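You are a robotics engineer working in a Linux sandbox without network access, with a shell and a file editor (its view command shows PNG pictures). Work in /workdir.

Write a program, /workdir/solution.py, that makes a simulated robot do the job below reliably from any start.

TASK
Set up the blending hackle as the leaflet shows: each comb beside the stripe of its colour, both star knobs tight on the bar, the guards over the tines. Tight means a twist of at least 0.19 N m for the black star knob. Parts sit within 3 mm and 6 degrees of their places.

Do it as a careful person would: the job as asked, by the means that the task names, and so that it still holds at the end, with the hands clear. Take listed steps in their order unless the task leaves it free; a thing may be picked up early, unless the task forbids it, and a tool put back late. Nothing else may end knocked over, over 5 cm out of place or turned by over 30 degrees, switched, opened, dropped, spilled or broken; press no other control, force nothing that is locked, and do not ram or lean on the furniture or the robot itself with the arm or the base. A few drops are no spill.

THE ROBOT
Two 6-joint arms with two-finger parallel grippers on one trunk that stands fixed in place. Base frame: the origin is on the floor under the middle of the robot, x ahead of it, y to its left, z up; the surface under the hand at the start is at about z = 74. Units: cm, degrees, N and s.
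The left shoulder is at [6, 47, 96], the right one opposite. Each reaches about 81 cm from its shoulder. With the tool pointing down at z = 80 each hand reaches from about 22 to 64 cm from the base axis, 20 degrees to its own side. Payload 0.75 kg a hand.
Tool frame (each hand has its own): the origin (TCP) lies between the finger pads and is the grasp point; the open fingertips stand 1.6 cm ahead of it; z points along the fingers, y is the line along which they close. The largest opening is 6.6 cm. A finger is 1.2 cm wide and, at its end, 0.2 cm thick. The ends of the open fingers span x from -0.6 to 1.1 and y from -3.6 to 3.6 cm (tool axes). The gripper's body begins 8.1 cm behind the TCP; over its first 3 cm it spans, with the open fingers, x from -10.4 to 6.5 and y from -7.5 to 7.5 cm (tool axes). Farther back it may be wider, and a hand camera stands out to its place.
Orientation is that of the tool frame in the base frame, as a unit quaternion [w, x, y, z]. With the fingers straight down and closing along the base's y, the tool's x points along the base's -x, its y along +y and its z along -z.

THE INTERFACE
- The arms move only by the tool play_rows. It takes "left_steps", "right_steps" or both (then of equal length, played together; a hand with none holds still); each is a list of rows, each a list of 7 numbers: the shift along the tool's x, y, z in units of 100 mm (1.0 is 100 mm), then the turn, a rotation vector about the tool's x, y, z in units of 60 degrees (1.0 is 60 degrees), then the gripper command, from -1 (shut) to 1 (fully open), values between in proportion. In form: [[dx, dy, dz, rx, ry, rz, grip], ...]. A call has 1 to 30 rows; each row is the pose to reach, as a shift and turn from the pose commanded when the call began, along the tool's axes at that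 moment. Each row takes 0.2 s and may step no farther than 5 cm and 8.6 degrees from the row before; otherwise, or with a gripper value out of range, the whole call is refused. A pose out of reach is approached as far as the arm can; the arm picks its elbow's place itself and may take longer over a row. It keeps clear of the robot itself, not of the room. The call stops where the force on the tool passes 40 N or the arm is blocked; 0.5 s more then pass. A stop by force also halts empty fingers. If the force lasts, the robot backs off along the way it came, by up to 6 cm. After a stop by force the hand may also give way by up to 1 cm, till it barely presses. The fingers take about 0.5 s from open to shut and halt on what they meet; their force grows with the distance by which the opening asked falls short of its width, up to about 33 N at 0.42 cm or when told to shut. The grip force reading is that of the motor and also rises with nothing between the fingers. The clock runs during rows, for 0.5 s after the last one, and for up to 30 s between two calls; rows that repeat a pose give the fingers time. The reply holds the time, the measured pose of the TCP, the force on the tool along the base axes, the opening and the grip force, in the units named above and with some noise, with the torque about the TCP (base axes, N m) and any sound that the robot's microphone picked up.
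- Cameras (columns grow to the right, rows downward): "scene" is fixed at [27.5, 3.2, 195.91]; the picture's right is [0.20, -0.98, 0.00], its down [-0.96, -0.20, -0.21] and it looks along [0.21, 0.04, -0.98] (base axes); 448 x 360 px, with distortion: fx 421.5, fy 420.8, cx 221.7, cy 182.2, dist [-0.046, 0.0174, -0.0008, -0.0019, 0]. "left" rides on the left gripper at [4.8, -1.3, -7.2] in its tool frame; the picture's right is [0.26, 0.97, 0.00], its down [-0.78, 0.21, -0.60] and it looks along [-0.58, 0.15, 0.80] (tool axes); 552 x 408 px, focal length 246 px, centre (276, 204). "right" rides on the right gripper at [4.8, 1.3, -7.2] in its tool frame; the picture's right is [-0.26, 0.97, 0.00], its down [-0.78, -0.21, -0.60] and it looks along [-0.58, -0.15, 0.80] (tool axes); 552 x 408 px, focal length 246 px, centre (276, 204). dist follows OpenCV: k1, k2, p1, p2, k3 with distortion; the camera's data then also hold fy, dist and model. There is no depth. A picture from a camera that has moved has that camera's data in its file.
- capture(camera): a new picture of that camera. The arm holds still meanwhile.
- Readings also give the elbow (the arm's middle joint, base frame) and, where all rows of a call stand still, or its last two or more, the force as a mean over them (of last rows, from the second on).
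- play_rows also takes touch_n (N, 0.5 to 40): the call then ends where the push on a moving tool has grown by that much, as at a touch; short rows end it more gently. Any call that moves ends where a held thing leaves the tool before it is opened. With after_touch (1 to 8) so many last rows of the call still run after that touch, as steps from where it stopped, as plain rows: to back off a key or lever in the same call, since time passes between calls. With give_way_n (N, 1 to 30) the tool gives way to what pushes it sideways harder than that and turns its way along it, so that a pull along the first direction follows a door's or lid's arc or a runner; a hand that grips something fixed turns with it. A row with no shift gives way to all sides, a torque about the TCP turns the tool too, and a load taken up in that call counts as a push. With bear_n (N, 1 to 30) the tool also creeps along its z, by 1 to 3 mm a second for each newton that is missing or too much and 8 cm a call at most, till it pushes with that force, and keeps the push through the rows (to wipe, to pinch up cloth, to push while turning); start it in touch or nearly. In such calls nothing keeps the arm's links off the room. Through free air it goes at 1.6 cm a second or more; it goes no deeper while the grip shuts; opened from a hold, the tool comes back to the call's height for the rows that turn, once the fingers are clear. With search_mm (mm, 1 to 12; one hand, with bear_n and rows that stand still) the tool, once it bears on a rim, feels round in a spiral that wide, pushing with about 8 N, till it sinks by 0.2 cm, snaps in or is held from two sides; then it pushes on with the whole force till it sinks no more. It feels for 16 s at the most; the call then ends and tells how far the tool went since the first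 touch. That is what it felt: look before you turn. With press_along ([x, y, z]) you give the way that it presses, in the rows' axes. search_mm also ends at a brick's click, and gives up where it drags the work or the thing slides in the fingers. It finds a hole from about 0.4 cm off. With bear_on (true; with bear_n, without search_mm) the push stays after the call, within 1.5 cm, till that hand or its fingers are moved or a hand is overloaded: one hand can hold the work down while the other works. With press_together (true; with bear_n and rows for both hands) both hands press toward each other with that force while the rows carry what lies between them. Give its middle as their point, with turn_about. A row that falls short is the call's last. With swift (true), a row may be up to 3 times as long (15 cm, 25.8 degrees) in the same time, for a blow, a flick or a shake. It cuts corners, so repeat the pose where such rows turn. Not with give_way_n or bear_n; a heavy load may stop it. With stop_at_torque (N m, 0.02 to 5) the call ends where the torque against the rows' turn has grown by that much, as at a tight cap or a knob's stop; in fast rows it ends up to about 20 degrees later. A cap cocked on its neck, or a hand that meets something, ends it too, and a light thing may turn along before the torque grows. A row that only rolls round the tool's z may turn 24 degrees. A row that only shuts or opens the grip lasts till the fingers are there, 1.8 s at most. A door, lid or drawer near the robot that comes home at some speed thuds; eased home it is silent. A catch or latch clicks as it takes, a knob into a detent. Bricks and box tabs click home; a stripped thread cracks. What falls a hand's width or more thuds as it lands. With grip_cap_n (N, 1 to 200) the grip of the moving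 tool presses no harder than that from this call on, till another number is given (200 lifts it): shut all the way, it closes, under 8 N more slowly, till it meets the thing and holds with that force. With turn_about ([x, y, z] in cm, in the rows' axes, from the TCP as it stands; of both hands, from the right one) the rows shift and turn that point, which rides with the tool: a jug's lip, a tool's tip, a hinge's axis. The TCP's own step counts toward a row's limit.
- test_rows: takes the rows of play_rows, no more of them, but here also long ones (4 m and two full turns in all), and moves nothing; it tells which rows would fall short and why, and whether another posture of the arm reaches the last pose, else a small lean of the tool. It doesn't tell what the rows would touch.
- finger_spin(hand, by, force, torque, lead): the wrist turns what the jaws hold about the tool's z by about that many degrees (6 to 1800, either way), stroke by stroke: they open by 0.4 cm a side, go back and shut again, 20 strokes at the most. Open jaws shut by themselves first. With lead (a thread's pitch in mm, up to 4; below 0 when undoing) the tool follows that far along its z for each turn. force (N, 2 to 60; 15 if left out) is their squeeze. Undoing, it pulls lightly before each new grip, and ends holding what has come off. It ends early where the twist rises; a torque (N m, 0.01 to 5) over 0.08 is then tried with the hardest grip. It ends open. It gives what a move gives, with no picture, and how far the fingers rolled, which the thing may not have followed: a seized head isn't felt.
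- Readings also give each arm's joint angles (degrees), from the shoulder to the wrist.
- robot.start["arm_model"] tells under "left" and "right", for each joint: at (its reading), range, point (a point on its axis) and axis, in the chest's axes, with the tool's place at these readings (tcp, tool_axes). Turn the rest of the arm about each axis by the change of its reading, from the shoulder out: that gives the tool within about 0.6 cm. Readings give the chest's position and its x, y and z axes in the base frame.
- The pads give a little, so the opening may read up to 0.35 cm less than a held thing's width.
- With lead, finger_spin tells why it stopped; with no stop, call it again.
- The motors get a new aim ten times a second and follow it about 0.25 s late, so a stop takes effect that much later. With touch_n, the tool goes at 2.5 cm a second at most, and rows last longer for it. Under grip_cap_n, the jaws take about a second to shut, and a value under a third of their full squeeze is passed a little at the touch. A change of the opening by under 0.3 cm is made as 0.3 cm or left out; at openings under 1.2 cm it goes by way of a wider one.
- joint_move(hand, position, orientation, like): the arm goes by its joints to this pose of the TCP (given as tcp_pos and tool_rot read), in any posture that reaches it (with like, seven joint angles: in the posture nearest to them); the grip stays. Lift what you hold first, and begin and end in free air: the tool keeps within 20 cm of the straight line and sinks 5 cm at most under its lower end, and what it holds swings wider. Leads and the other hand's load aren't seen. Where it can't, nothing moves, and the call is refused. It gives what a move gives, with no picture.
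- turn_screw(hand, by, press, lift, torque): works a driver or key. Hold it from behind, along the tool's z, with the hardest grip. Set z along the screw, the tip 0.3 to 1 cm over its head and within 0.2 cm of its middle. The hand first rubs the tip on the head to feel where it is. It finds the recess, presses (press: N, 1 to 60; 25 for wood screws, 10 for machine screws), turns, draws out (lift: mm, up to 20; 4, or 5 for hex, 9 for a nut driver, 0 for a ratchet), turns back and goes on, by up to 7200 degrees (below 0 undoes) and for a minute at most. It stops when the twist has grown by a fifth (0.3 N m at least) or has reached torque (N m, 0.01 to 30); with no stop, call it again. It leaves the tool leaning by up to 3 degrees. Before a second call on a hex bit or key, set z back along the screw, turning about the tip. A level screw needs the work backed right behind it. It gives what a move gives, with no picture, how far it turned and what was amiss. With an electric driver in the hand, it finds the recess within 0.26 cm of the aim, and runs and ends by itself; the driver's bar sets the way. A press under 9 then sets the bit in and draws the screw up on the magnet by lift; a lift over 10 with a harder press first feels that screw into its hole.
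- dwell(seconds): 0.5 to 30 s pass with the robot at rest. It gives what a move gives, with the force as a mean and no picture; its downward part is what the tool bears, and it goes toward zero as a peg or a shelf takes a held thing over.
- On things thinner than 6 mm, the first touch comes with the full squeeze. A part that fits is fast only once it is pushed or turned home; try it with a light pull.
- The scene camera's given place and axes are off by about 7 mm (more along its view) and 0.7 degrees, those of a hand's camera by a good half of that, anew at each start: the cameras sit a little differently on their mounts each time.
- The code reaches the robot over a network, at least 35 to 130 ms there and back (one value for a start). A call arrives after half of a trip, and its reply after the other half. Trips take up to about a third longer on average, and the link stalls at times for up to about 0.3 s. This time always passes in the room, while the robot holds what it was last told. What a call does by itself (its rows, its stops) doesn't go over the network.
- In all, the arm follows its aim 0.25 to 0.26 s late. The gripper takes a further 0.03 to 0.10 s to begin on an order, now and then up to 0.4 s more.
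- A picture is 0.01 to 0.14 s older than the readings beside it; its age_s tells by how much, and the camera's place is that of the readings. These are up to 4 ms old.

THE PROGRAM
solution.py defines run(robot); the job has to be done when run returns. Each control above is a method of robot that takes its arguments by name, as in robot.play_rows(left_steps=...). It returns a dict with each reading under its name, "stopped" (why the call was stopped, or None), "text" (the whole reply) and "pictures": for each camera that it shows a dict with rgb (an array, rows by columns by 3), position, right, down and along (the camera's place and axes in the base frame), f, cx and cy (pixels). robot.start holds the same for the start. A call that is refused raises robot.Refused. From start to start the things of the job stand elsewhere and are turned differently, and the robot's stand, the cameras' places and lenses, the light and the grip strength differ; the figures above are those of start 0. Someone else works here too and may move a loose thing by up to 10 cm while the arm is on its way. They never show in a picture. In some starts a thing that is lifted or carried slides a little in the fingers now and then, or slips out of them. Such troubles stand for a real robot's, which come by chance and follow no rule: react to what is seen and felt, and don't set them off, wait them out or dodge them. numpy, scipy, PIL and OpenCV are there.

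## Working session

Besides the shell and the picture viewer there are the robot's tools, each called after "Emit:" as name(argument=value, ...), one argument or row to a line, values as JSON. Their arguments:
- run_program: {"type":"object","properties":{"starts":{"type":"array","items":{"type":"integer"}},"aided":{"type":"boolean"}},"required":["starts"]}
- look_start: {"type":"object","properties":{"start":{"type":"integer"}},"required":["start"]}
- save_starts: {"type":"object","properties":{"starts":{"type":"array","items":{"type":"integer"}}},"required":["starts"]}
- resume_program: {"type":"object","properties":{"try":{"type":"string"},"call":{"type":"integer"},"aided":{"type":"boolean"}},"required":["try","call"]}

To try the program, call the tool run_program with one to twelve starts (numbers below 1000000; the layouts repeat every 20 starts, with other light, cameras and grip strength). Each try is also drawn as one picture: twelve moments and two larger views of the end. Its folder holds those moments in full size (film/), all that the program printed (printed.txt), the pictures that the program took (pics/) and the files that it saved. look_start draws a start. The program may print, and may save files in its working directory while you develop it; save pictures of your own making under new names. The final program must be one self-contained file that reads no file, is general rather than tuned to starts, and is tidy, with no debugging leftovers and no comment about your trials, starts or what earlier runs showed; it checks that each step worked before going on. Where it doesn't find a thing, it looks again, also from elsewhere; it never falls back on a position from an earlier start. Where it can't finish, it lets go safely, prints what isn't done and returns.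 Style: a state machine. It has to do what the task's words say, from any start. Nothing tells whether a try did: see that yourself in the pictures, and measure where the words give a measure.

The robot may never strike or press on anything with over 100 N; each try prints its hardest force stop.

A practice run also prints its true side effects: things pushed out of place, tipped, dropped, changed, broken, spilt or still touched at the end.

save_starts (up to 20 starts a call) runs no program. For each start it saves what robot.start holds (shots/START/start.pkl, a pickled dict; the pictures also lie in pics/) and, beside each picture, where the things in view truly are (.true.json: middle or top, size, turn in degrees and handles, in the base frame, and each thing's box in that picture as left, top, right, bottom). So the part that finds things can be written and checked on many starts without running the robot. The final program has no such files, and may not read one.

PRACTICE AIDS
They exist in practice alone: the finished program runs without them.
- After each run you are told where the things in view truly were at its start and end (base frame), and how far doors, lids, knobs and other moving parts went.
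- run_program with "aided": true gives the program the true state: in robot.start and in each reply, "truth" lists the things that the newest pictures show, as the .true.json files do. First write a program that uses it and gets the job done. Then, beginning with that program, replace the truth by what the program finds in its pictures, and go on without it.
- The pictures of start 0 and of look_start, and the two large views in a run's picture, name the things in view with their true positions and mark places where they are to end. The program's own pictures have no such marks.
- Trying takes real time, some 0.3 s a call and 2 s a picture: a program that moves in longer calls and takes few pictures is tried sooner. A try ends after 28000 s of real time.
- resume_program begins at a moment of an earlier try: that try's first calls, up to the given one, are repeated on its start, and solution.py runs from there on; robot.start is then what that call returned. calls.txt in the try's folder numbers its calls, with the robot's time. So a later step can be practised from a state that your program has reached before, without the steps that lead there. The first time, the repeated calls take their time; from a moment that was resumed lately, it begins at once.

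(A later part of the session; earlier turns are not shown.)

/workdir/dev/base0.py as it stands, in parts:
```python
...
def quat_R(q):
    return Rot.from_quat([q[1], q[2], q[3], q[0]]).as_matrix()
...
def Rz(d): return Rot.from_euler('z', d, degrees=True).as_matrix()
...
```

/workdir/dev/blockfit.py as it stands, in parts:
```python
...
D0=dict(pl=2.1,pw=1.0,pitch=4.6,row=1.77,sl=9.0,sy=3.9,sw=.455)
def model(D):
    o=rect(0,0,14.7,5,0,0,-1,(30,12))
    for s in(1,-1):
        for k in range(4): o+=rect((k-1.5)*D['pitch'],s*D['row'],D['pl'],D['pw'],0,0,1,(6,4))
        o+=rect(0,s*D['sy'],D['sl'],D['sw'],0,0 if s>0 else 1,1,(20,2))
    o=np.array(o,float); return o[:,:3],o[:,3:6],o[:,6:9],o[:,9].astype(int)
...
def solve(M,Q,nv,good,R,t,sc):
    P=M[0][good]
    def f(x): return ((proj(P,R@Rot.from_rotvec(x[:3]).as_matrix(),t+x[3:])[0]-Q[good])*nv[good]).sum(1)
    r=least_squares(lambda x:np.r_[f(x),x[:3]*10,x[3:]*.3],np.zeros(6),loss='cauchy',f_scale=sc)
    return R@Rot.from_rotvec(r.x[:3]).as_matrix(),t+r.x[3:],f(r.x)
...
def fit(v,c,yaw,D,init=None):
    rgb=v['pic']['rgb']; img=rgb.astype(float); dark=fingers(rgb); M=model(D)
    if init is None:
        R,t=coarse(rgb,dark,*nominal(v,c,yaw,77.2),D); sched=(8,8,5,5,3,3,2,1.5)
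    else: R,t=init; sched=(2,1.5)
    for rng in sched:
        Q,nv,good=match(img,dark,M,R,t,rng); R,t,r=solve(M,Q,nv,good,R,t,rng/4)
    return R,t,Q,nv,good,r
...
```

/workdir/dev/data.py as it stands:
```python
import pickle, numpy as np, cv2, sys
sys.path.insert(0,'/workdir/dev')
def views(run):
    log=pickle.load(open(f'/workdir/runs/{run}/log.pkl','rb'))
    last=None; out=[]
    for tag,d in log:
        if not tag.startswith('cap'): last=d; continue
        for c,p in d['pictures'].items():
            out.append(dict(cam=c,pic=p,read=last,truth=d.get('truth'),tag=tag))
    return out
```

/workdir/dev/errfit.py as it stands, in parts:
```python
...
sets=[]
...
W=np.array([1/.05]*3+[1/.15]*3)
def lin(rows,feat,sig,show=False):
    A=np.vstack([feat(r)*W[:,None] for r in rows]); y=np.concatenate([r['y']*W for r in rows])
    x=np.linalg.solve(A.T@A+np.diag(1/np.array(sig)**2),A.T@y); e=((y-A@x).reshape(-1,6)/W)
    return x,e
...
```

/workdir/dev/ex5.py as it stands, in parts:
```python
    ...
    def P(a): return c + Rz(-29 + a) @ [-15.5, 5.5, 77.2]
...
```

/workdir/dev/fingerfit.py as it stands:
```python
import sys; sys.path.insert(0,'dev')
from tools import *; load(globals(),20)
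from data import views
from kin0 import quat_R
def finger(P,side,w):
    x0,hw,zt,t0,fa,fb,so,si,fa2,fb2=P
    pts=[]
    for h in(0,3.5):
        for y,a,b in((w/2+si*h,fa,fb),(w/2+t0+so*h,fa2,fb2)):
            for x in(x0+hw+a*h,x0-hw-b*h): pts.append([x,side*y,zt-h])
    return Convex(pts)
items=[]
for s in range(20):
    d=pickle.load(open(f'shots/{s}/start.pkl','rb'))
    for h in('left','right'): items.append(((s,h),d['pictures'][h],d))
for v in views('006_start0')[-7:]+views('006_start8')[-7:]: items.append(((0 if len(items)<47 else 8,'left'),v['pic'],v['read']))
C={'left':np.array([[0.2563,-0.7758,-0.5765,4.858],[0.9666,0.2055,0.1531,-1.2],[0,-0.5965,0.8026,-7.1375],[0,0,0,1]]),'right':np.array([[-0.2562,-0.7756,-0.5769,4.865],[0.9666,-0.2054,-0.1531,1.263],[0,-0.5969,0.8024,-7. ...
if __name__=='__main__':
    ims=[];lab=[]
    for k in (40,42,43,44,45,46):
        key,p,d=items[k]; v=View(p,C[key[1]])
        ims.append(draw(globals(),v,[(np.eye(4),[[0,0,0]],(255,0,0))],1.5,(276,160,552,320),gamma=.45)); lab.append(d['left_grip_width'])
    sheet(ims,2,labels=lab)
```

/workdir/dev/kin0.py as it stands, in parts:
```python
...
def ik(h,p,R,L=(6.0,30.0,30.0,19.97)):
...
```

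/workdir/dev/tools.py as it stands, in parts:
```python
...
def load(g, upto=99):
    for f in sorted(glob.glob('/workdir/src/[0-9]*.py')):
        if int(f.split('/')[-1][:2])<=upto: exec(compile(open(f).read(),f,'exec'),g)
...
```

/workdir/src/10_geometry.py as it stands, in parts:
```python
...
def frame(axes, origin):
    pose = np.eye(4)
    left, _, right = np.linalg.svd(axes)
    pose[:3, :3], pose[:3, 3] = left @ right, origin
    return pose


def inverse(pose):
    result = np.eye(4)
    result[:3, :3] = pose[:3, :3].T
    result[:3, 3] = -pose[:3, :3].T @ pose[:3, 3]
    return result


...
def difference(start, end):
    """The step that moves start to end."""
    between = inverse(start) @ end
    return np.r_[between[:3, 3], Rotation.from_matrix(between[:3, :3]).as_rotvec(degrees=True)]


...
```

```bash
cd /workdir; cat > tmp/t.py <<'EOF'
import sys; sys.path.insert(0,'dev')
from fingerfit import *
def camtool(p,d,h):
    T=frame(quat_R(d[h+'_tool_rot']),d[h+'_tcp_pos']); return inverse(T)@frame(np.array([p['right'],p['down'],p['along']]).T,p['position'])
for h in C:
    D=np.array([difference(frame(C[h][:3,:3],C[h][:3,3]),camtool(p,d,h)) for (s,hh),p,d in items[:40] if hh==h]); print(h,D.mean(0),D.std(0))
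    D=np.array([difference(frame(C[h][:3,:3],C[h][:3,3]),camtool(v['pic'],v['read'],h)) for v in views('004_start9') if v['cam']==h]); print(h,D.mean(0),D.std(0))
p=items[0][1]; print({k:v for k,v in p.items() if k!='rgb'})
# layouts
for s in range(20):
    T={}
    for f in glob.glob(f'shots/{s}/pics/*.true.json'):
        for t in json.load(open(f))['things']: T[(t['name'],tuple(t['centre']))]=t
    o=[]
    for n in('hackle block','hackle comb tray','hackle bar tray','clamp bar','hackle leaflet'):
        t=[t for (k,_),t in T.items() if k==n]; o.append('(%5.1f %5.1f %4d)'%(*t[0]['centre'][:2],t[0]['yaw']) if t else ' '*18)
    print('%2d'%s,*o,[(*t['centre'][:2],t['tilt']) for (k,_),t in T.items() if 'knob' in k])
EOF
python tmp/t.py
```

```text
left [-0.   -0.    0.   -0.    0.01  0.  ] [0.01 0.02 0.02 0.07 0.06 0.04]
left [ 0.    0.01  0.   -0.04 -0.   -0.01] [0.01 0.01 0.01 0.05 0.05 0.05]
right [ 0.    0.   -0.    0.   -0.01 -0.  ] [0.02 0.05 0.02 0.06 0.06 0.06]
right [-0.    0.02  0.    0.    0.02 -0.04] [0.02 0.02 0.01 0.05 0.04 0.05]
{'position': array([ 27.6 ,  71.03, 114.79]), 'right': array([-0.26,  0.97, -0.02]), 'down': array([0.79, 0.22, 0.57]), 'along': array([ 0.56,  0.14, -0.82]), 'f': 246.0, 'cx': 276.0, 'cy': 204.0, 'age_s': 0.026}
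 0 ( 55.4  -0.4   -6)                    ( 52.6 -30.9  -98) ( 53.8 -22.5   -8)                    [(37.7, -40.5, 3), (43.0, -37.0, 0)]
 1 ( 45.2   0.8 -137) ( 43.2  33.7  -86) ( 42.7 -33.0  -97) ( 43.7 -24.5   -7)                    [(33.6, -38.9, 0), (38.3, -41.3, 0)]
 2 ( 54.4   2.8 -165)                    ( 55.1 -35.0 -103) ( 57.0 -26.8  -13)                    [(40.4, -39.8, 0), (58.0, -43.8, 0)]
 3 ( 52.0   1.2  -85) ( 48.2  34.5 -100) ( 50.9 -33.3  -88) ( 50.7 -24.8    2)                    [(35.8, -42.4, 3), (52.4, -40.8, 0)]
 4 ( 51.9   5.6  -14) ( 46.7  32.0  -93) ( 48.9 -33.6  -96) ( 52.6 -23.1   11)                    [(34.4, -47.6, 90), (45.5, -42.7, 0)]
 5 ( 53.7  -2.6 -175)                                       ( 48.3 -27.7   -1)                    [(35.0, -40.8, 0), (43.9, -43.1, 0)]
 6 ( 46.6  -3.1 -148) ( 43.1  33.5 -100) ( 44.7 -34.5  -99) ( 51.2 -26.3  -16)                    [(37.5, -45.0, 3), (42.4, -43.3, 0)]
 7 ( 51.4   6.8  168) ( 47.7  35.1  -95) ( 47.6 -34.6  -91) ( 49.1 -12.9  156)                    [(34.3, -39.5, 0), (41.7, -41.4, 0)]
 8 ( 53.6  -5.8    3)                                       ( 53.3 -20.9  -13)                    [(42.5, -44.0, 0), (50.9, -44.5, 3)]
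 9 ( 42.4   4.4   -8) ( 43.9  34.8  -87) ( 46.5 -35.3  -92) ( 40.0 -25.2    0)                    [(33.4, -44.2, 0), (41.6, -42.9, 0)]
10 ( 56.8  -4.6   20)                                       ( 54.6 -24.2   -5)                    [(59.5, -43.5, 0)]
11 ( 41.7  -5.2  -29) ( 38.9  35.0  -83) ( 39.2 -35.0  -89) ( 42.3 -26.5   -5)                    [(33.9, -46.0, 0), (47.0, -42.4, 0)]
12 ( 47.9  -4.5 -148) ( 44.3  29.3  -90) ( 44.8 -38.7  -95) ( 41.4 -19.4 -169)                    [(29.5, -42.8, 0), (35.3, -45.2, 0)]
13 ( 48.4 -13.9 -178) ( 49.4  26.4  -87) ( 48.4 -35.5  -85) ( 45.2 -24.1 -178)                    [(43.4, -50.5, 47)]
14 ( 45.4  -8.6  -45) ( 42.9  24.3  -88) ( 45.6 -39.7  -85) ( 44.9 -31.3    5)                    [(34.2, -47.8, 0), (53.0, -49.9, 0)]
15 ( 42.0 -11.7  -15) ( 43.3  30.1  -99) ( 45.5 -38.2  -89) ( 39.9 -28.6   15)                    [(31.6, -47.3, 0), (47.1, -47.9, 0)]
16 ( 47.6   3.4   15) ( 47.7  34.4  -97) ( 47.4 -30.0  -83) ( 46.4 -21.6    7)                    [(33.1, -43.0, 4), (50.2, -40.4, 0)]
17 ( 53.4 -10.8   49)                    ( 53.8 -44.9 -101) ( 57.5 -35.4  178)                    [(36.9, -50.8, 3), (54.5, -55.1, 0)]
18 ( 51.3   4.1  -21)                    ( 53.2 -32.5  -90) ( 53.2 -24.0    0)                    [(39.1, -37.4, 0), (57.7, -43.7, 0)]
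19 ( 47.0  -6.4 -155) ( 48.1  32.7  -93) ( 51.2 -33.9  -86) ( 57.3 -26.4 -175)                    [(47.2, -44.8, 0), (58.7, -44.4, 0)]
```

```bash
cd /workdir; df -h . | tail -1; cat dev/errfit.py | head -70; sed -n 1,60p dev/ex4.py
```

```text
/dev/vda        252G  1.6G   80G   2% /
import sys; sys.path.insert(0,'/workdir/dev')
from kin0 import *
import pickle
from scipy.optimize import least_squares
np.set_printoptions(linewidth=200,suppress=True,precision=2)
res=pickle.load(open('/workdir/tmp/pnp.pkl','rb'))
def frames(h,q):
    s=1 if h=='right' else -1
    q0,q1,_,q3,q4,q5,q6=q
    o=[];m=[];p=np.array([6,-47.*s,96]); R=Rz(s*q0); o.append((p,R[:,2])); o.append((p,R[:,1])); R=R@Ry(q1)
    m.append((1,.79,p+R@[2.1,0,22.6]))
    p=p+R@[6,0,30]; o.append((p,R[:,1])); R=R@Ry(q3)
    m.append((2,.32,p+R@[0,0,10.5])); m.append((3,.41,p+R@[0,0,25.1]))
    p=p+R@[0,0,30]; o.append((p,R[:,2])); R=R@Rz(s*q4); o.append((p,R[:,1])); R=R@Ry(q5); o.append((p,R[:,2]))
    m.append((4,.115,p+R@[0,0,4.7])); R=R@Rz(s*q6); m.append((5,.42,p+R@[-3.4,0,9.4])); m.append((5,.17,p+R@[0,0,15]))
    tau=np.array([sum(a@np.cross((c-oo)/100,[0,0,-9.81*mm]) for k,mm,c in m if k>=j) for j,(oo,a) in enumerate(o)])
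    return o,tau
sets=[]
for run,c,yaw in(('004_start9',(42.4,4.4),-8),('004_start11',(41.7,-5.2),-29)):
  for h in('right','left'):
    rows=[]
    for k,(cam,read,p,R,t,fr,n) in enumerate([r for r in res[run] if r[0]==h]):
        if fr<.75: continue
        Rn=np.array([p['right'],p['down'],p['along']]).T; pn=p['position']
        Rt=Rz(yaw)@R.T; pt=np.array([*c,77.2])-Rt@t
        E=Rt@Rn.T; tcp=np.array(read[h+'_tcp_pos']); dt=pt+E@(tcp-pn)-tcp
        w=np.degrees(Rot.from_matrix(E).as_rotvec())
        o,tau=frames(h,read[h+'_joint angles'])
        J=np.array([np.r_[np.cross(a,tcp-oo)*np.pi/180,a] for oo,a in o]).T
        Rtool=quat_R(read[h+'_tool_rot'])
        Jc=np.array([np.r_[a,0,0,0] for a in Rtool.T]+[np.r_[np.cross(a,tcp-pn)*np.pi/180,a] for a in Rtool.T]).T
        Jb=np.array([np.r_[a,0,0,0] for a in np.eye(3)]+[np.r_[np.cross(a,tcp-[*c,77.2])*np.pi/180,a] for a in np.eye(3)]).T
        rows.append(dict(y=np.r_[dt,w],J=J,Jc=Jc,Jb=Jb,tau=tau,q=np.array(read[h+'_joint angles'])[[0,1,3,4,5,6]],F=read[h+'_contact_force'],Tq=read[h+'_torque'],tcp=tcp,R=Rtool,o=o))
    sets.append((run,h,rows))
W=np.array([1/.05]*3+[1/.15]*3)
def lin(rows,feat,sig,show=False):
    A=np.vstack([feat(r)*W[:,None] for r in rows]); y=np.concatenate([r['y']*W for r in rows])
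    x=np.linalg.solve(A.T@A+np.diag(1/np.array(sig)**2),A.T@y); e=((y-A@x).reshape(-1,6)/W)
    return x,e
if __name__=='__main__':
  for run,h,rows in sets:
    print(run,h,len(rows),'raw',np.sqrt((np.array([r['y'] for r in rows])**2).mean(0)))
    x,e=lin(rows,lambda r:np.c_[r['J'],r['Jc'],r['Jb']],[3]*6+[.4]*6+[.05,.05,.3,.01,.01,.3]); print(' off',x[:6],x[6:12],x[12:],'\n   rms',e.std(0))
    x,e=lin(rows,lambda r:np.c_[r['J'],r['Jc'],r['Jb'],r['J']*r['tau']],[3]*6+[.4]*6+[.05,.05,.3,.01,.01,.3]+[1,1,1,5,5,5]); print(' +sag',x[:6],x[6:12],x[12:18],x[18:],'\n   rms',e.std(0))
    x,e=lin(rows,lambda r:np.c_[r['J'],r['Jc'],r['Jb'],r['J']*r['tau'],r['J']*np.tanh(r['tau']/.03)],[3]*6+[.4]*6+[.05,.05,.3,.01,.01,.3]+[1,1,1,5,5,5]+[1]*6); print(' +play',x[:6],x[6:12],x[12:18],x[18:24],x[24:],'\n   rms',e.std(0))
def run(robot):
    b = Bot(robot)
    out = []
    rng = np.random.default_rng(2)
    def quat(R):
        x, y, z, w = Rot.from_matrix(R).as_quat(); return [float(v) for v in (w, x, y, z)]
    def jm(h, p, R):
        rep = robot.joint_move(hand=h, position=[float(v) for v in p], orientation=quat(R))
        b.keep('move', rep); b.cmd[h] = (np.array(p, float), R)
        LOG('JM', h, np.array(rep[h + '_joint angles']) - ik(h, p, R), rep['clock'], rep['text'].split('\n')[0])
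    try:
        for h, s in (('right', -1), ('left', 1)):
            jm(h, [38, s * 35, 100], DOWN)
        for h, s in (('right', -1), ('left', 1)):
            n = 0
            while n < 14:
                az = rng.uniform(0, 55); r = rng.uniform(28, 66)
                yaw = -s * az + rng.uniform(-100, 100); tilt = rng.uniform(0, 35)
                R = Rz(yaw) @ Ry(-tilt) @ DOWN
                p = np.array([6 + r * np.cos(np.radians(az)), s * (47 - r * np.sin(np.radians(az))), rng.uniform(90, 94)])
                if not ok(h, p, R) or p[0] > 58: continue
                p0, R0 = b.cmd[h]; rv = Rot.from_matrix(R0.T @ R).as_rotvec()
                if not all(ok(h, p0 + (p - p0) * t, R0 @ Rot.from_rotvec(rv * t).as_matrix()) for t in np.linspace(0.05, 1, 20)): continue
                q = ik(h, p, R); d = np.array([1.5, 3, 0, -2.5, 2, 2, 2])
                for sg in (1, -1):
                    b.move(h, *fk(h, q - sg * d)); b.move(h, p, R, hold=1)
                    out.append((h, q, sg * np.sign(d), np.array(b.last[h + '_joint angles']), b.last[h + '_contact_force'], b.last[h + '_torque']))
                n += 1
            jm(h, [38, s * 35, 100], DOWN)
        # gripper seen by the other hand
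        b.move('left', [30, 6, 103], Rz(0) @ DOWN, grip=-1)
        b.move('right', [30, -12, 98], Rz(90) @ Ry(-35) @ DOWN); b.cap('right'); b.cap('left')
        b.move('left', [30, 6, 103], Rz(-90) @ DOWN); b.cap('right'); b.cap('left')
        b.move('left', [30, 6, 103], Rz(-150) @ DOWN); b.cap('right')
        b.move('left', [30, 6, 103], Rz(-90) @ DOWN, grip=1); b.cap('right'); b.cap('left')
        for g in (0.5, 0, -0.5, -0.75, -0.9, -1):
            b.move('left', [30, 6, 103], Rz(-90) @ DOWN, grip=g, hold=3); b.cap('left'); LOG('grip', g, b.last['left_grip_width'], b.last['left_grip_force'])
    finally:
        pickle.dump(out, open('out.pkl', 'wb')); b.save()
```

```bash
cd /workdir; cat > tmp/t.py <<'EOF'
import sys; sys.path.insert(0,'dev')
from errfit import *
mounts=pickle.load(open('tmp/mounts.pkl','rb'))
for run,h,rows in sets:
    s=1 if h=='right' else -1
    log=pickle.load(open(f'runs/{run}/log.pkl','rb')); mv=[d for t,d in log if t=='move']
    for r in rows:
        i=[k for k,d in enumerate(mv) if np.allclose(d[h+'_tcp_pos'],r['tcp'],atol=1e-6)][0]
        p0,R0=np.array(mv[i-1][h+'_tcp_pos']),quat_R(mv[i-1][h+'_tool_rot']); p1,R1=r['tcp'],r['R']
        a=ik(h,p1+(p0-p1)*.08,R1@Rot.from_rotvec(Rot.from_matrix(R1.T@R0).as_rotvec()*.08).as_matrix()); b=ik(h,p1,R1)
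        r['d']=np.sign((b-a)[[0,1,3,4,5,6]]*[s,1,1,s,1,s]) if a is not None and b is not None else np.zeros(6)
        r['qq']=r['q']*[s,1,1,s,1,s]
    qm=np.mean([r['qq'] for r in rows],0)
    print(run,h,len(rows),'finger mount',-mounts[(int(run[9:]),h)][:3,3], 'q range',np.ptp([r['qq'] for r in rows],axis=0))
    base=[3]*6+[.4]*3+[.25]*3+[.05,.05,.3,.01,.01,.3]
    F={'lin':(lambda r:r['J']*np.radians(r['qq']-qm),[2]*6),'sag':(lambda r:r['J']*r['tau'],[1,1,1,5,5,5]),'gplay':(lambda r:r['J']*np.tanh(r['tau']/.03),[1]*6),'back':(lambda r:r['J']*r['d'],[1]*6),
       'sin':(lambda r:np.c_[r['J']*np.sin(np.radians(r['qq'])),r['J']*np.cos(np.radians(r['qq']))],[2]*12),'sin2':(lambda r:np.c_[r['J']*np.sin(2*np.radians(r['qq'])),r['J']*np.cos(2*np.radians(r['qq']))],[1]*12),
       'geo':(lambda r:np.array([np.r_[np.cross(a,r['tcp']-oo)*np.pi/180,a] for (oo,ax),(o2,ax2) in zip(r['o'][:-1],r['o'][1:]) for a in [np.cross(ax,ax2) if abs(ax@ax2)<.9 else (o2-oo)/30]]+[np.r_[(r['o'][2][0]-r['o'][1][0])/30,0,0,0],np.r_[r['o'][3][1],0,0,0]]).T,[1]*5+[.5,.5])}
    for ks in([],['back'],['sag'],['sag','back'],['sag','gplay','back'],['lin','back'],['sag','geo','back'],['sag','sin','back'],['sag','sin2','back']):
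        x,e=lin(rows,lambda r:np.hstack([r['J'],r['Jc'],r['Jb']]+[F[k][0](r) for k in ks]),base+sum([F[k][1] for k in ks],[]))
        print('  %-16s'%'+'.join(ks),'rms',e.std(0),'mount',x[6:9],'back' ,x[-6:] if 'back' in ks else '', x[18:24] if ks[:1]==['sag'] else '')
EOF
python tmp/t.py
```

```text
004_start9 right 29 finger mount [-0.31  0.2   0.18] q range [ 40.6  48.   84.6  60.8  74.8 204.4]
                   rms [0.21 0.23 0.35 0.55 0.53 0.32] mount [ 0.08  0.33 -0.25] back  
  back             rms [0.19 0.24 0.33 0.54 0.54 0.33] mount [ 0.15  0.34 -0.37] back [-0.09  0.02 -0.12 -0.06 -0.22 -0.08] 
  sag              rms [0.21 0.23 0.34 0.55 0.54 0.32] mount [ 0.06  0.31 -0.16] back  [ 0.    0.1  -0.61  0.94 -0.1  -0.85]
  sag+back         rms [0.19 0.24 0.33 0.55 0.55 0.34] mount [ 0.13  0.33 -0.3 ] back [-0.09  0.01 -0.11  0.   -0.19 -0.07] [ 0.    0.04 -0.43  0.92 -0.36 -0.23]
  sag+gplay+back   rms [0.19 0.24 0.33 0.56 0.55 0.34] mount [ 0.13  0.34 -0.31] back [-0.09  0.   -0.12  0.   -0.2  -0.09] [ 0.    0.04 -0.4   1.63 -0.14 -3.3 ]
  lin+back         rms [0.19 0.19 0.33 0.53 0.57 0.27] mount [-0.01  0.3   0.46] back [-0.15 -0.03 -0.18 -0.05 -0.2  -0.04] 
  sag+geo+back     rms [0.15 0.16 0.33 0.49 0.56 0.28] mount [ 0.04  0.31 -0.16] back [-0.03  0.01 -0.11  0.05 -0.16 -0.06] [ 0.    0.03 -0.72  1.01 -0.01  0.19]
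  sag+sin+back     rms [0.18 0.19 0.32 0.52 0.59 0.24] mount [0.02 0.29 0.5 ] back [-0.16 -0.04 -0.2  -0.07 -0.2  -0.07] [ 0.   -0.81  0.69 -1.58 -0.22 -0.4 ]
  sag+sin2+back    rms [0.18 0.19 0.32 0.51 0.58 0.27] mount [0.02 0.29 0.5 ] back [-0.16 -0.04 -0.2  -0.07 -0.21 -0.05] [ 0.   -0.97  0.72 -1.72 -0.47  0.89]
004_start9 left 30 finger mount [-0.11  0.48  0.58] q range [ 54.1  70.9  93.2  66.5  73.3 208.9]
                   rms [0.27 0.33 0.34 0.64 0.51 0.29] mount [0.29 0.4  0.13] back  
  back             rms [0.26 0.32 0.32 0.63 0.55 0.32] mount [0.28 0.39 0.11] back [0.08 0.17 0.09 0.17 0.07 0.06] 
  sag              rms [0.28 0.32 0.31 0.65 0.5  0.28] mount [0.32 0.38 0.17] back  [ 0.    0.14 -1.76  0.23  2.28 -0.29]
  sag+back         rms [0.26 0.31 0.31 0.63 0.53 0.31] mount [0.3  0.37 0.23] back [0.09 0.06 0.   0.22 0.08 0.09] [ 0.    0.13 -1.63  0.68  2.38 -2.11]
  sag+gplay+back   rms [0.25 0.3  0.31 0.64 0.53 0.32] mount [0.29 0.37 0.24] back [ 0.1   0.05 -0.02  0.28  0.01  0.08] [ 0.    0.14 -1.72 -0.45  3.51 -9.68]
  lin+back         rms [0.23 0.28 0.33 0.61 0.54 0.32] mount [0.21 0.4  0.88] back [ 0.05  0.05 -0.05  0.14  0.04 -0.07] 
  sag+geo+back     rms [0.23 0.21 0.32 0.58 0.53 0.3 ] mount [0.23 0.37 0.75] back [ 0.09  0.06 -0.04  0.13 -0.02  0.12] [ 0.    0.09 -0.89  0.94  0.57 -3.89]
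  sag+sin+back     rms [0.23 0.25 0.3  0.62 0.49 0.4 ] mount [0.22 0.38 1.09] back [ 0.02  0.03 -0.07  0.15 -0.01 -0.04] [ 0.    0.21 -1.    1.88  2.8  -7.88]
  sag+sin2+back    rms [0.23 0.26 0.3  0.62 0.49 0.41] mount [0.24 0.38 0.95] back [ 0.03  0.03 -0.05  0.17 -0.01  0.03] [ 0.    0.07 -1.    2.03  2.81 -7.16]
004_start11 right 29 finger mount [ 0.32  0.28 -0.17] q range [ 42.5  52.9  83.9  68.   84.4 228.9]
                   rms [0.19 0.23 0.22 0.66 0.6  0.34] mount [ 0.66  0.58 -0.65] back  
  back             rms [0.19 0.23 0.22 0.65 0.59 0.34] mount [ 0.66  0.57 -0.62] back [-0.02  0.07  0.08 -0.04  0.06 -0.13] 
  sag              rms [0.18 0.25 0.2  0.59 0.62 0.34] mount [ 0.64  0.59 -0.5 ] back  [ 0.    0.04 -0.8   1.13 -0.71  0.6 ]
  sag+back         rms [0.18 0.24 0.2  0.58 0.61 0.33] mount [ 0.64  0.58 -0.5 ] back [-0.01  0.04  0.07  0.02  0.04 -0.17] [ 0.    0.04 -0.76  1.15 -0.65  3.26]
  sag+gplay+back   rms [0.18 0.24 0.2  0.58 0.61 0.33] mount [ 0.64  0.58 -0.5 ] back [-0.01  0.04  0.07  0.01  0.04 -0.17] [ 0.    0.04 -0.76  0.78 -0.61  3.63]
  lin+back         rms [0.18 0.21 0.18 0.65 0.64 0.32] mount [ 0.57  0.53 -0.08] back [-0.02  0.01 -0.01 -0.02 -0.01 -0.13] 
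  sag+geo+back     rms [0.18 0.19 0.17 0.56 0.61 0.24] mount [ 0.54  0.52 -0.18] back [-0.01 -0.   -0.    0.02  0.02 -0.09] [ 0.    0.24 -0.27  1.25  0.28  2.35]
  sag+sin+back     rms [0.19 0.2  0.17 0.6  0.6  0.35] mount [ 0.57  0.56 -0.2 ] back [-0.03 -0.   -0.03 -0.02 -0.01 -0.23] [ 0.   -0.45 -0.25  2.33  0.63  1.86]
  sag+sin2+back    rms [0.19 0.21 0.17 0.61 0.6  0.35] mount [ 0.57  0.56 -0.21] back [-0.03  0.   -0.03 -0.02 -0.01 -0.19] [ 0.   -0.33 -0.5   2.51  0.71  1.69]
004_start11 left 30 finger mount [ 0.31  0.28 -0.32] q range [ 47.8  63.   94.4  59.5  72.4 247.3]
                   rms [0.2  0.27 0.28 0.48 0.48 0.31] mount [ 0.68  0.26 -1.13] back  
  back             rms [0.18 0.26 0.28 0.49 0.48 0.31] mount [ 0.68  0.25 -1.07] back [0.07 0.1  0.18 0.07 0.09 0.07] 
  sag              rms [0.2  0.25 0.24 0.51 0.51 0.27] mount [ 0.72  0.27 -1.21] back  [ 0.    0.13 -1.84 -0.13  0.57  0.08]
  sag+back         rms [0.18 0.25 0.24 0.52 0.51 0.28] mount [ 0.71  0.27 -1.12] back [0.09 0.03 0.06 0.09 0.04 0.05] [ 0.    0.14 -1.77  0.01  0.75  0.15]
  sag+gplay+back   rms [0.18 0.25 0.24 0.52 0.51 0.28] mount [ 0.71  0.27 -1.12] back [0.09 0.03 0.06 0.08 0.04 0.05] [ 0.    0.14 -1.79 -0.1   0.61  2.24]
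  lin+back         rms [0.16 0.16 0.25 0.46 0.49 0.33] mount [ 0.56  0.28 -0.17] back [ 0.01  0.02 -0.04  0.01 -0.03  0.  ] 
  sag+geo+back     rms [0.16 0.16 0.24 0.49 0.5  0.25] mount [ 0.65  0.27 -0.77] back [ 0.1   0.02 -0.    0.06 -0.    0.04] [ 0.    0.14 -1.55 -0.04  0.16  1.04]
  sag+sin+back     rms [0.16 0.15 0.23 0.46 0.5  0.34] mount [ 0.6   0.29 -0.13] back [ 0.    0.03 -0.02  0.03 -0.01 -0.01] [ 0.    0.39 -1.51 -0.64  1.24 -3.07]
  sag+sin2+back    rms [0.15 0.17 0.23 0.47 0.51 0.38] mount [ 0.61  0.29 -0.23] back [0.01 0.06 0.05 0.02 0.02 0.04] [ 0.   -0.09 -0.96 -0.7   0.84  0.72]
```

```bash
cd /workdir; cat > tmp/t.py <<'EOF'
import sys; sys.path.insert(0,'dev')
from errfit import *
mounts=pickle.load(open('tmp/mounts.pkl','rb'))
for run,h,rows in sets[1:3]:
    s=1 if h=='right' else -1
    m=-mounts[(int(run[9:]),h)][:3,3]
    print(run,h)
    for r in sorted(rows,key=lambda r:s*r['q'][5]):
        qq=r['q']*[s,1,1,s,1,s]; A=Rz(qq[0]).T; y=r['y'].copy(); y[:3]-=r['R']@m
        print(qq.round(0),'arm',A@y[:3],(A@y[3:]).round(1),'tool',(r['R'].T@y[3:]).round(1))
EOF
python tmp/t.py
```

```text
004_start9 left
[ -58.   10.  109.   -4.   38. -100.] arm [ 0.16 -0.66  0.56] [ 0.9 -0.1  0. ] tool [ 0.3 -0.9  0.3]
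[-50.  44.  63.  -2.  68. -87.] arm [ 0.49 -0.3  -0.14] [2.6 0.3 1. ] tool [-0.4 -2.7 -0.8]
[-65.  37.  59.  10.  80. -82.] arm [ 1.08 -0.58  0.36] [2.5 0.1 1.4] tool [-0.7 -2.5 -1.1]
[-50.  39.  70. -16.  62. -82.] arm [ 0.37 -0.46 -0.2 ] [2.3 0.7 1. ] tool [-0.5 -2.4 -0.7]
[-48.  38.  69.   2.  67. -76.] arm [ 0.14 -0.25  0.2 ] [ 2.1 -1.   0.6] tool [ 0.4 -2.3 -0.4]
[-61.  30.  84.   4.  65. -74.] arm [ 0.44 -0.57  0.21] [ 2.2 -0.3  0.4] tool [-0.4 -2.1 -0.4]
[-50.  40.  54. -20.  80. -72.] arm [ 0.79 -0.49 -0.24] [3.  1.5 1.8] tool [-1.7 -2.8 -1.9]
[-57.  35.  70.   6.  82. -60.] arm [ 0.49 -0.3   0.34] [ 2.5 -0.   0.9] tool [-1.3 -2.  -1.1]
[-52.  38.  74.  11.  66. -46.] arm [ 0.39 -0.32  0.24] [ 2.1 -0.2  0.3] tool [-1.5 -1.6 -0.2]
[-47. -13. 130. -10.  35. -41.] arm [-0.56  0.04  0.46] [ 0.7 -0.4 -0.4] tool [-0.  -0.5  0.7]
[-67.  -1. 112.  20.  42. -29.] arm [ 0.13 -0.67  1.  ] [ 0.6 -1.  -0.3] tool [-0.1 -1.1  0.4]
[-48.  33.  56.  -2.  87. -24.] arm [0.47 0.48 0.47] [1.1 0.2 1.3] tool [-1.1 -0.3 -1.2]
[-64.  43.  42.   1. 108. -23.] arm [ 0.74 -0.37  0.61] [2.4 0.1 1.9] tool [-1.9 -0.6 -2.4]
[-70.  32.  76.  30.  76. -15.] arm [1.11 0.24 0.75] [ 2.3 -1.7 -0. ] tool [-2.1 -1.8 -0.9]
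[-68.  42.  68.  26.  77.  -7.] arm [ 0.72 -0.64  0.41] [ 2.2 -1.   0. ] tool [-2.2 -0.9 -0.7]
[-74.  24.  73.  20.  79.  -4.] arm [ 0.8 -0.5  1.2] [ 1.6 -0.8  0.8] tool [-1.7 -0.5 -0.8]
[-48.  26.  82.   8.  60.   9.] arm [0.15 0.16 0.19] [ 1.  -1.   0.1] tool [-1.1 -0.8  0. ]
[-46.  54.  42.   0.  92.  12.] arm [ 0.23  0.03 -0.  ] [ 2.5 -0.3  0.9] tool [-2.3  0.3 -1.2]
[-48.  24.  70.   3.  81.  13.] arm [-0.03  0.66  0.2 ] [ 0.9 -1.2  0.9] tool [-1.2 -0.9 -0.9]
[-76.  18.  92.  35.  76.  23.] arm [ 0.62 -0.51  1.2 ] [ 1.5 -1.5 -0.4] tool [-2.1 -0.4 -0.5]
[-46.  37.  49.  -5. 104.  24.] arm [-0.02  0.78 -0.04] [ 1.1 -1.   1.4] tool [-1.2 -0.6 -1.5]
[-41.  58.  37. -21.  95.  31.] arm [-0.03  0.07 -0.6 ] [ 2.1 -1.   1.6] tool [-2.3 -0.4 -1.4]
[-58.  44.  41.  20.  97.  43.] arm [0.45 0.41 0.84] [ 1.1 -1.   1.2] tool [-1.2  0.2 -1.5]
[-45.  30.  65.   1.  87.  58.] arm [-0.12  0.72 -0.13] [ 1.1 -1.6  1. ] tool [-1.9  0.1 -1.1]
[-38.  41.  54. -21.  90.  60.] arm [-0.24  0.48 -0.6 ] [ 1.3 -1.   1.4] tool [-1.9  0.3 -1. ]
[-33.  30.  72.  -8.  87.  83.] arm [-0.28  0.49 -0.66] [ 2.2 -1.2  1.2] tool [-1.7  1.8 -1.3]
[-58.  28.  69.  12.  75.  86.] arm [0.19 0.59 0.72] [ 0.1 -1.7  0.6] tool [-1.5  0.2 -1. ]
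[-26.  24.  88. -21.  54. 106.] arm [-0.18  0.36 -0.61] [ 1.5 -0.4  0.5] tool [-0.3  1.6  0.1]
[-27.  18. 101. -32.  43. 108.] arm [-0.34  0.22 -0.61] [ 1.4 -0.2  0.2] tool [-0.2  1.3  0.4]
[-22.  30.  63. -25.  86. 109.] arm [-0.21  0.76 -0.76] [ 1.8 -0.3  1.6] tool [-0.3  2.  -1.3]
004_start11 right
[ 57.  -0. 107. -20.  57. -73.] arm [-0.56 -0.73  0.26] [-1.5 -1.   0.2] tool [ 1.2  1.3 -0.4]
[ 50.  14. 108. -27.  42. -60.] arm [-0.11 -0.07  0.3 ] [-2.3 -0.6  0.5] tool [ 1.3  1.8 -1. ]
[ 61.  37.  56. -25.  91. -55.] arm [-0.27 -0.04  0.91] [-3.2 -1.5 -1.3] tool [2.4 2.1 2. ]
[ 37.  19.  78.   6.  83. -50.] arm [-0.48 -0.71  0.11] [-3.   0.2 -0.7] tool [1.9 2.4 0.7]
[ 36.  24.  73.   3.  86. -46.] arm [-0.45 -0.56  0.35] [-3.6  0.1 -1. ] tool [2.5 2.6 1.2]
[ 51.   8. 125. -10.  25. -32.] arm [-0.21  0.06 -0.34] [-1.5  0.1  1.7] tool [ 0.6  0.4 -2.1]
[ 37.  21. 104.  41.  47. -30.] arm [-0.86  0.19 -0.55] [-1.9  1.   1.6] tool [ 1.4  1.9 -1.4]
[ 26.  43.  41.  30. 102. -24.] arm [-0.54 -0.27  0.06] [-4.3  0.5 -1.4] tool [3.8 1.6 2. ]
[ 41.  31.  78.   2.  74. -20.] arm [-0.37 -0.3   0.03] [-4.  -0.3 -0.3] tool [3.9 1.  0.5]
[ 49.  39.  64.   7.  80. -16.] arm [-0.24 -0.48  0.15] [-2.4  0.4 -0. ] tool [2.2 1.  0.2]
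[ 69.   8. 103. -24.  75. -11.] arm [-0.17 -0.23  0.1 ] [-3.9 -1.7 -0.1] tool [ 4.1 -0.1  1. ]
[50. 42. 55.  4. 80. -0.] arm [-0.01 -0.17  0.32] [-3.   0.8 -0.7] tool [3.1 0.7 0.6]
[ 36.  39.  50.  14. 109.   2.] arm [-0.52 -0.03  0.17] [-5.4 -0.1 -1.4] tool [ 4.7 -0.5  3. ]
[ 26.  42.  54.  27. 101.   7.] arm [-0.54 -0.31 -0.07] [-5.1  0.4 -0.6] tool [ 4.6 -0.8  2.2]
[54. 15. 97.  4. 60.  8.] arm [-0.51 -0.34  0.13] [-2.6  0.2  0.5] tool [ 2.6 -0.1 -0.8]
[49. 36. 55.  9. 87. 20.] arm [-0.36 -0.33  0.27] [-3.3  0.1 -1. ] tool [ 3.1 -1.2  0.9]
[51. 12. 89. -0. 79. 42.] arm [-0.46 -0.8   0.34] [-3.2  0.1 -0.2] tool [ 2.5 -2.1  0.2]
[58. 26. 98.  0. 44. 42.] arm [-0.29  0.25  0.13] [-2.5  0.8  1.1] tool [ 2.1 -0.9 -1.6]
[52. 41. 65. -3. 73. 47.] arm [ 0.05 -0.19  0.25] [-3.2  0.4 -0.1] tool [ 2.4 -2.   0. ]
[44. 26. 79. 21. 82. 57.] arm [-0.77 -0.61 -0.43] [-3.4  0.1  0.3] tool [ 1.7 -2.9  0.1]
[ 65.  14. 114.  -9.  26.  84.] arm [-0.28  0.35 -0.26] [-2.2 -0.4  1.1] tool [-0.2 -1.6 -1.9]
[53. 18. 88.  3. 67. 89.] arm [-0.1  -0.59  0.52] [-2.5  1.5  0. ] tool [ 1.5 -2.4 -0.3]
[58. 35. 63.  4. 72. 96.] arm [ 0.34 -0.1   0.47] [-2.7  1.9 -0.8] tool [ 1.5 -3.1  0.5]
[ 56.  35.  54.   0.  90. 102.] arm [ 0.64 -0.55  0.68] [-2.9  2.6 -1.5] tool [ 1.9 -3.4  1.4]
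[ 50.  53.  45.   2.  80. 113.] arm [ 0.4  -0.08 -0.04] [-3.8  2.4 -0.9] tool [ 0.6 -4.5  0.9]
[ 54.  24.  84. -12.  58. 126.] arm [ 0.18 -0.36  0.61] [-2.2  0.9 -0.4] tool [-0.3 -2.4 -0.3]
[ 54.  34.  65.  -7.  77. 145.] arm [ 0.56 -0.43  0.63] [-2.9  2.4 -1. ] tool [-0.9 -3.8  0.5]
[ 60.  30.  68. -16.  71. 148.] arm [ 0.59 -0.37  0.88] [-2.4  1.7 -1.3] tool [-1.  -3.   0.3]
[ 56.  49.  54. -17.  81. 156.] arm [ 0.63 -0.11  0.48] [-4.   2.1 -0.7] tool [-2.5 -3.9  0.3]
```

```bash
cd /workdir; cat > tmp/t.py <<'EOF'
import sys; sys.path.insert(0,'dev')
import blockfit as B
from blockfit import *
np.set_printoptions(linewidth=200,suppress=True,precision=3)
res=pickle.load(open('tmp/pnp.pkl','rb'))
def pj(P,R,t,K):
    C=P@R.T+t; u=C[:,:2]/C[:,2:]; r2=(u**2).sum(1,keepdims=True)
    return u*(1+K[1]*r2+K[5]*r2**2)*(246*(1+K[0]))*[1,1+K[4]]+[276+K[2],204+K[3]]
for run in res:
    V=[v for v in views(run) if v['cam']!='scene']
    for h in('right','left'):
        data=[]
        for v,r in zip(V,res[run]):
            if v['cam']!=h or r[5]<.7: continue
            f=fit(v,0,0,D0,(r[3],r[4])); data.append(list(f))
        M=model(D0)
        for free in([],[0,2,3],[0,1,2,3],[0,1,2,3,4,5]):
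            K=np.zeros(6); ps=[np.zeros(6) for _ in data]
            for it in range(4):
                H=np.eye(6)*1e-6;g=np.zeros(6);back=[];rs=[]
                for (R,t,Q,nv,good,_),x0 in zip(data,ps):
                    f=lambda x:((pj(M[0][good],R@Rot.from_rotvec(x[:3]).as_matrix(),t+x[3:6],x[6:])-Q[good])*nv[good]).sum(1)
                    x=np.r_[x0,K]; r0=f(x); J=np.stack([(f(x+e*1e-6)-r0)/1e-6 for e in np.eye(12)],1); J[:,[6+i for i in range(6) if i not in free]]=0
                    w=1/(1+(r0/.3)**2); A=J.T@(J*w[:,None]); b=J.T@(w*r0); Ai=np.linalg.inv(A[:6,:6]); rs.append(r0)
                    H+=A[6:,6:]-A[6:,:6]@Ai@A[:6,6:]; g+=b[6:]-A[6:,:6]@Ai@b[:6]; back.append((Ai,A,b))
                d=-np.linalg.solve(H,g); K+=d
                for x0,(Ai,A,b) in zip(ps,back): x0-=Ai@(b[:6]+A[:6,6:]@d)
            print(run,h,free,K,'med %.3f'%np.median(abs(np.concatenate(rs))),'rot change %.2f'%np.degrees(np.std([p[:3] for p in ps])))
EOF
python tmp/t.py
```

```text
004_start9 right [] [0. 0. 0. 0. 0. 0.] med 0.136 rot change 0.01
004_start9 right [0, 2, 3] [-0.019  0.    -1.523 -2.499  0.     0.   ] med 0.136 rot change 0.42
004_start9 right [0, 1, 2, 3] [-0.017  0.015 -1.467 -4.132  0.     0.   ] med 0.133 rot change 0.68
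004_start9 right [0, 1, 2, 3, 4, 5] [-0.022  0.011 -1.444 -5.983  0.004  0.004] med 0.133 rot change 0.78
004_start9 left [] [0. 0. 0. 0. 0. 0.] med 0.131 rot change 0.02
004_start9 left [0, 2, 3] [-0.027  0.    -0.89  -5.364  0.     0.   ] med 0.129 rot change 0.61
004_start9 left [0, 1, 2, 3] [-0.026  0.002 -0.964 -5.617  0.     0.   ] med 0.129 rot change 0.65
004_start9 left [0, 1, 2, 3, 4, 5] [-0.018 -0.002 -0.93  -1.997 -0.007  0.003] med 0.129 rot change 0.45
004_start11 right [] [0. 0. 0. 0. 0. 0.] med 0.158 rot change 0.03
004_start11 right [0, 2, 3] [-0.006  0.     0.391 -3.618  0.     0.   ] med 0.158 rot change 0.40
004_start11 right [0, 1, 2, 3] [-0.003  0.005  0.368 -4.021  0.     0.   ] med 0.158 rot change 0.47
004_start11 right [0, 1, 2, 3, 4, 5] [ -0.023   0.007   0.407 -11.616   0.016  -0.002] med 0.158 rot change 0.95
004_start11 left [] [0. 0. 0. 0. 0. 0.] med 0.128 rot change 0.01
004_start11 left [0, 2, 3] [-0.014  0.    -0.564 -1.717  0.     0.   ] med 0.126 rot change 0.24
004_start11 left [0, 1, 2, 3] [-0.015 -0.003 -0.43  -1.165  0.     0.   ] med 0.126 rot change 0.18
004_start11 left [0, 1, 2, 3, 4, 5] [-0.015 -0.005 -0.349 -1.251  0.     0.002] med 0.126 rot change 0.18
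```

```bash
cd /workdir; cat > tmp/t.py <<'EOF'
import sys; sys.path.insert(0,'dev')
from errfit import *
for run,h,rows in sets:
    s=1 if h=='right' else -1
    for r in rows: r['qq']=np.radians(r['q']*[s,1,1,s,1,s])
    base=[3]*6+[.6]*3+[3]*3+[.05,.05,.3,.01,.01,.3]
    A0=np.vstack([np.hstack([r['J'],r['Jc'],r['Jb']])*W[:,None] for r in rows]); y=np.concatenate([r['y']*W for r in rows]); sig=list(base)
    def solve(A,sig):
        x=np.linalg.solve(A.T@A+np.diag(1/np.array(sig)**2),A.T@y); e=y-A@x; return (e**2).sum()+((x/sig)**2).sum(),x,(e.reshape(-1,6)/W).std(0)
    c,x,rms=solve(A0,sig); print(run,h,'%.0f'%c,rms,x[:6],x[6:12])
    cands={}
    for i in range(6):
        for k in(1,2,3,4,5,6,8,10,12): cands['j%d k%d'%(i,k)]=(lambda r,i=i,k=k:np.outer(r['J'][:,i],[np.sin(k*r['qq'][i]),np.cos(k*r['qq'][i])]),[2,2])
    for i in range(6):
        cands['bx%d'%i]=(lambda r,i=i:r['Jb'][:,i:i+1],[3])
    def rot(r,a,c): return np.r_[np.cross(a,r['tcp']-c)*np.pi/180,a]
    for i in range(6):
      for nm,f in(('1',lambda r:[1]),('h',lambda r:[(r['tcp'][2]-95)/10])):
        def g(r,i=i,f=f):
            A=Rz(np.degrees(r['qq'][0])); return np.outer(np.r_[A[:,i],0,0,0] if i<3 else np.r_[0,0,0,A[:,i-3]],f(r))
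        cands['arm%d %s'%(i,nm)]=(g,[3])
    for step in range(5):
        out=[]
        for k,(f,sg) in cands.items():
            A=np.c_[A0,np.vstack([f(r)*W[:,None] for r in rows])]; out.append((*solve(A,sig+sg),k,A,sg))
        out.sort(key=lambda o:o[0]); c,x,rms,k,A0,sg=out[0]; sig=sig+sg
        print('   ',k,'%.0f'%c,rms,x[-len(sg):],'| next',[(o[3],int(o[0])) for o in out[1:3]])
EOF
python tmp/t.py
```

```text
004_start9 right 3583 [0.21 0.23 0.35 0.55 0.53 0.32] [ 0.37 -0.12 -1.05 -1.33  0.8   0.16] [ 0.11  0.24 -0.25 -0.11 -0.7  -1.1 ]
    bx4 2220 [0.17 0.16 0.22 0.51 0.58 0.26] [2.27] | next [('bx3', 2441), ('arm3 1', 3072)]
    bx3 2066 [0.17 0.16 0.21 0.5  0.6  0.26] [1.29] | next [('j1 k12', 2081), ('bx2', 2113)]
    j1 k12 1928 [0.17 0.16 0.18 0.49 0.62 0.27] [-0.15 -0.08] | next [('arm3 1', 1955), ('arm5 1', 1964)]
    j2 k4 1800 [0.16 0.16 0.16 0.48 0.62 0.28] [-0.14  0.22] | next [('j2 k3', 1804), ('j2 k2', 1820)]
    arm0 h 1712 [0.15 0.14 0.16 0.48 0.64 0.28] [-0.25] | next [('arm3 1', 1719), ('j1 k3', 1720)]
004_start9 left 4837 [0.27 0.33 0.34 0.64 0.51 0.29] [-0.65  1.   -0.31  2.18 -1.1   3.44] [ 0.2   0.04  0.13 -0.17 -0.42 -4.43]
    bx4 3491 [0.26 0.29 0.21 0.63 0.52 0.31] [1.84] | next [('arm3 1', 3715), ('bx3', 3754)]
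    j0 k2 3286 [0.23 0.28 0.22 0.63 0.52 0.41] [-1.01  0.13] | next [('j0 k3', 3286), ('j0 k4', 3288)]
    arm2 h 3075 [0.23 0.27 0.18 0.63 0.52 0.42] [0.29] | next [('j1 k2', 3075), ('j1 k1', 3077)]
    arm3 h 2933 [0.23 0.27 0.18 0.63 0.41 0.42] [-0.7] | next [('j1 k2', 2941), ('j1 k3', 2944)]
    j1 k2 2793 [0.22 0.26 0.16 0.62 0.43 0.44] [ 0.55 -0.06] | next [('j1 k1', 2796), ('j1 k3', 2796)]
004_start11 right 2918 [0.19 0.23 0.22 0.66 0.59 0.34] [ 0.74 -0.78  0.17 -3.22  1.24  0.09] [ 0.62  0.75 -0.65  0.53 -0.67  2.03]
    bx4 2699 [0.18 0.22 0.23 0.63 0.59 0.29] [0.86] | next [('arm3 1', 2711), ('arm2 h', 2744)]
    arm2 h 2448 [0.18 0.21 0.18 0.63 0.59 0.27] [0.33] | next [('bx3', 2606), ('j1 k2', 2614)]
    arm0 1 2353 [0.18 0.2  0.18 0.63 0.6  0.27] [0.57] | next [('bx3', 2363), ('arm4 1', 2371)]
    j1 k1 2268 [0.19 0.19 0.17 0.58 0.61 0.27] [-0.43 -1.95] | next [('j1 k2', 2269), ('j1 k3', 2272)]
    arm1 1 2197 [0.19 0.18 0.16 0.59 0.62 0.28] [-0.61] | next [('j0 k10', 2218), ('j0 k8', 2220)]
004_start11 left 3119 [0.2  0.27 0.28 0.48 0.48 0.31] [-0.09  1.34 -0.41  0.5  -0.3   2.61] [ 0.59 -0.1  -1.14  0.02 -0.18 -4.32]
    bx4 2527 [0.21 0.25 0.2  0.47 0.53 0.27] [1.21] | next [('arm3 1', 2600), ('bx3', 2618)]
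    j0 k5 2275 [0.15 0.22 0.21 0.46 0.54 0.41] [ 0.22 -0.24] | next [('j0 k4', 2276), ('j0 k3', 2283)]
    arm2 h 2033 [0.15 0.21 0.17 0.46 0.53 0.41] [0.33] | next [('j1 k1', 2057), ('j1 k2', 2062)]
    j1 k2 1904 [0.15 0.19 0.15 0.44 0.56 0.4 ] [ 0.42 -0.19] | next [('j1 k3', 1905), ('j1 k1', 1906)]
    j2 k1 1707 [0.14 0.16 0.15 0.47 0.55 0.38] [ 0.21 -1.29] | next [('j2 k2', 1748), ('arm0 1', 1800)]
```

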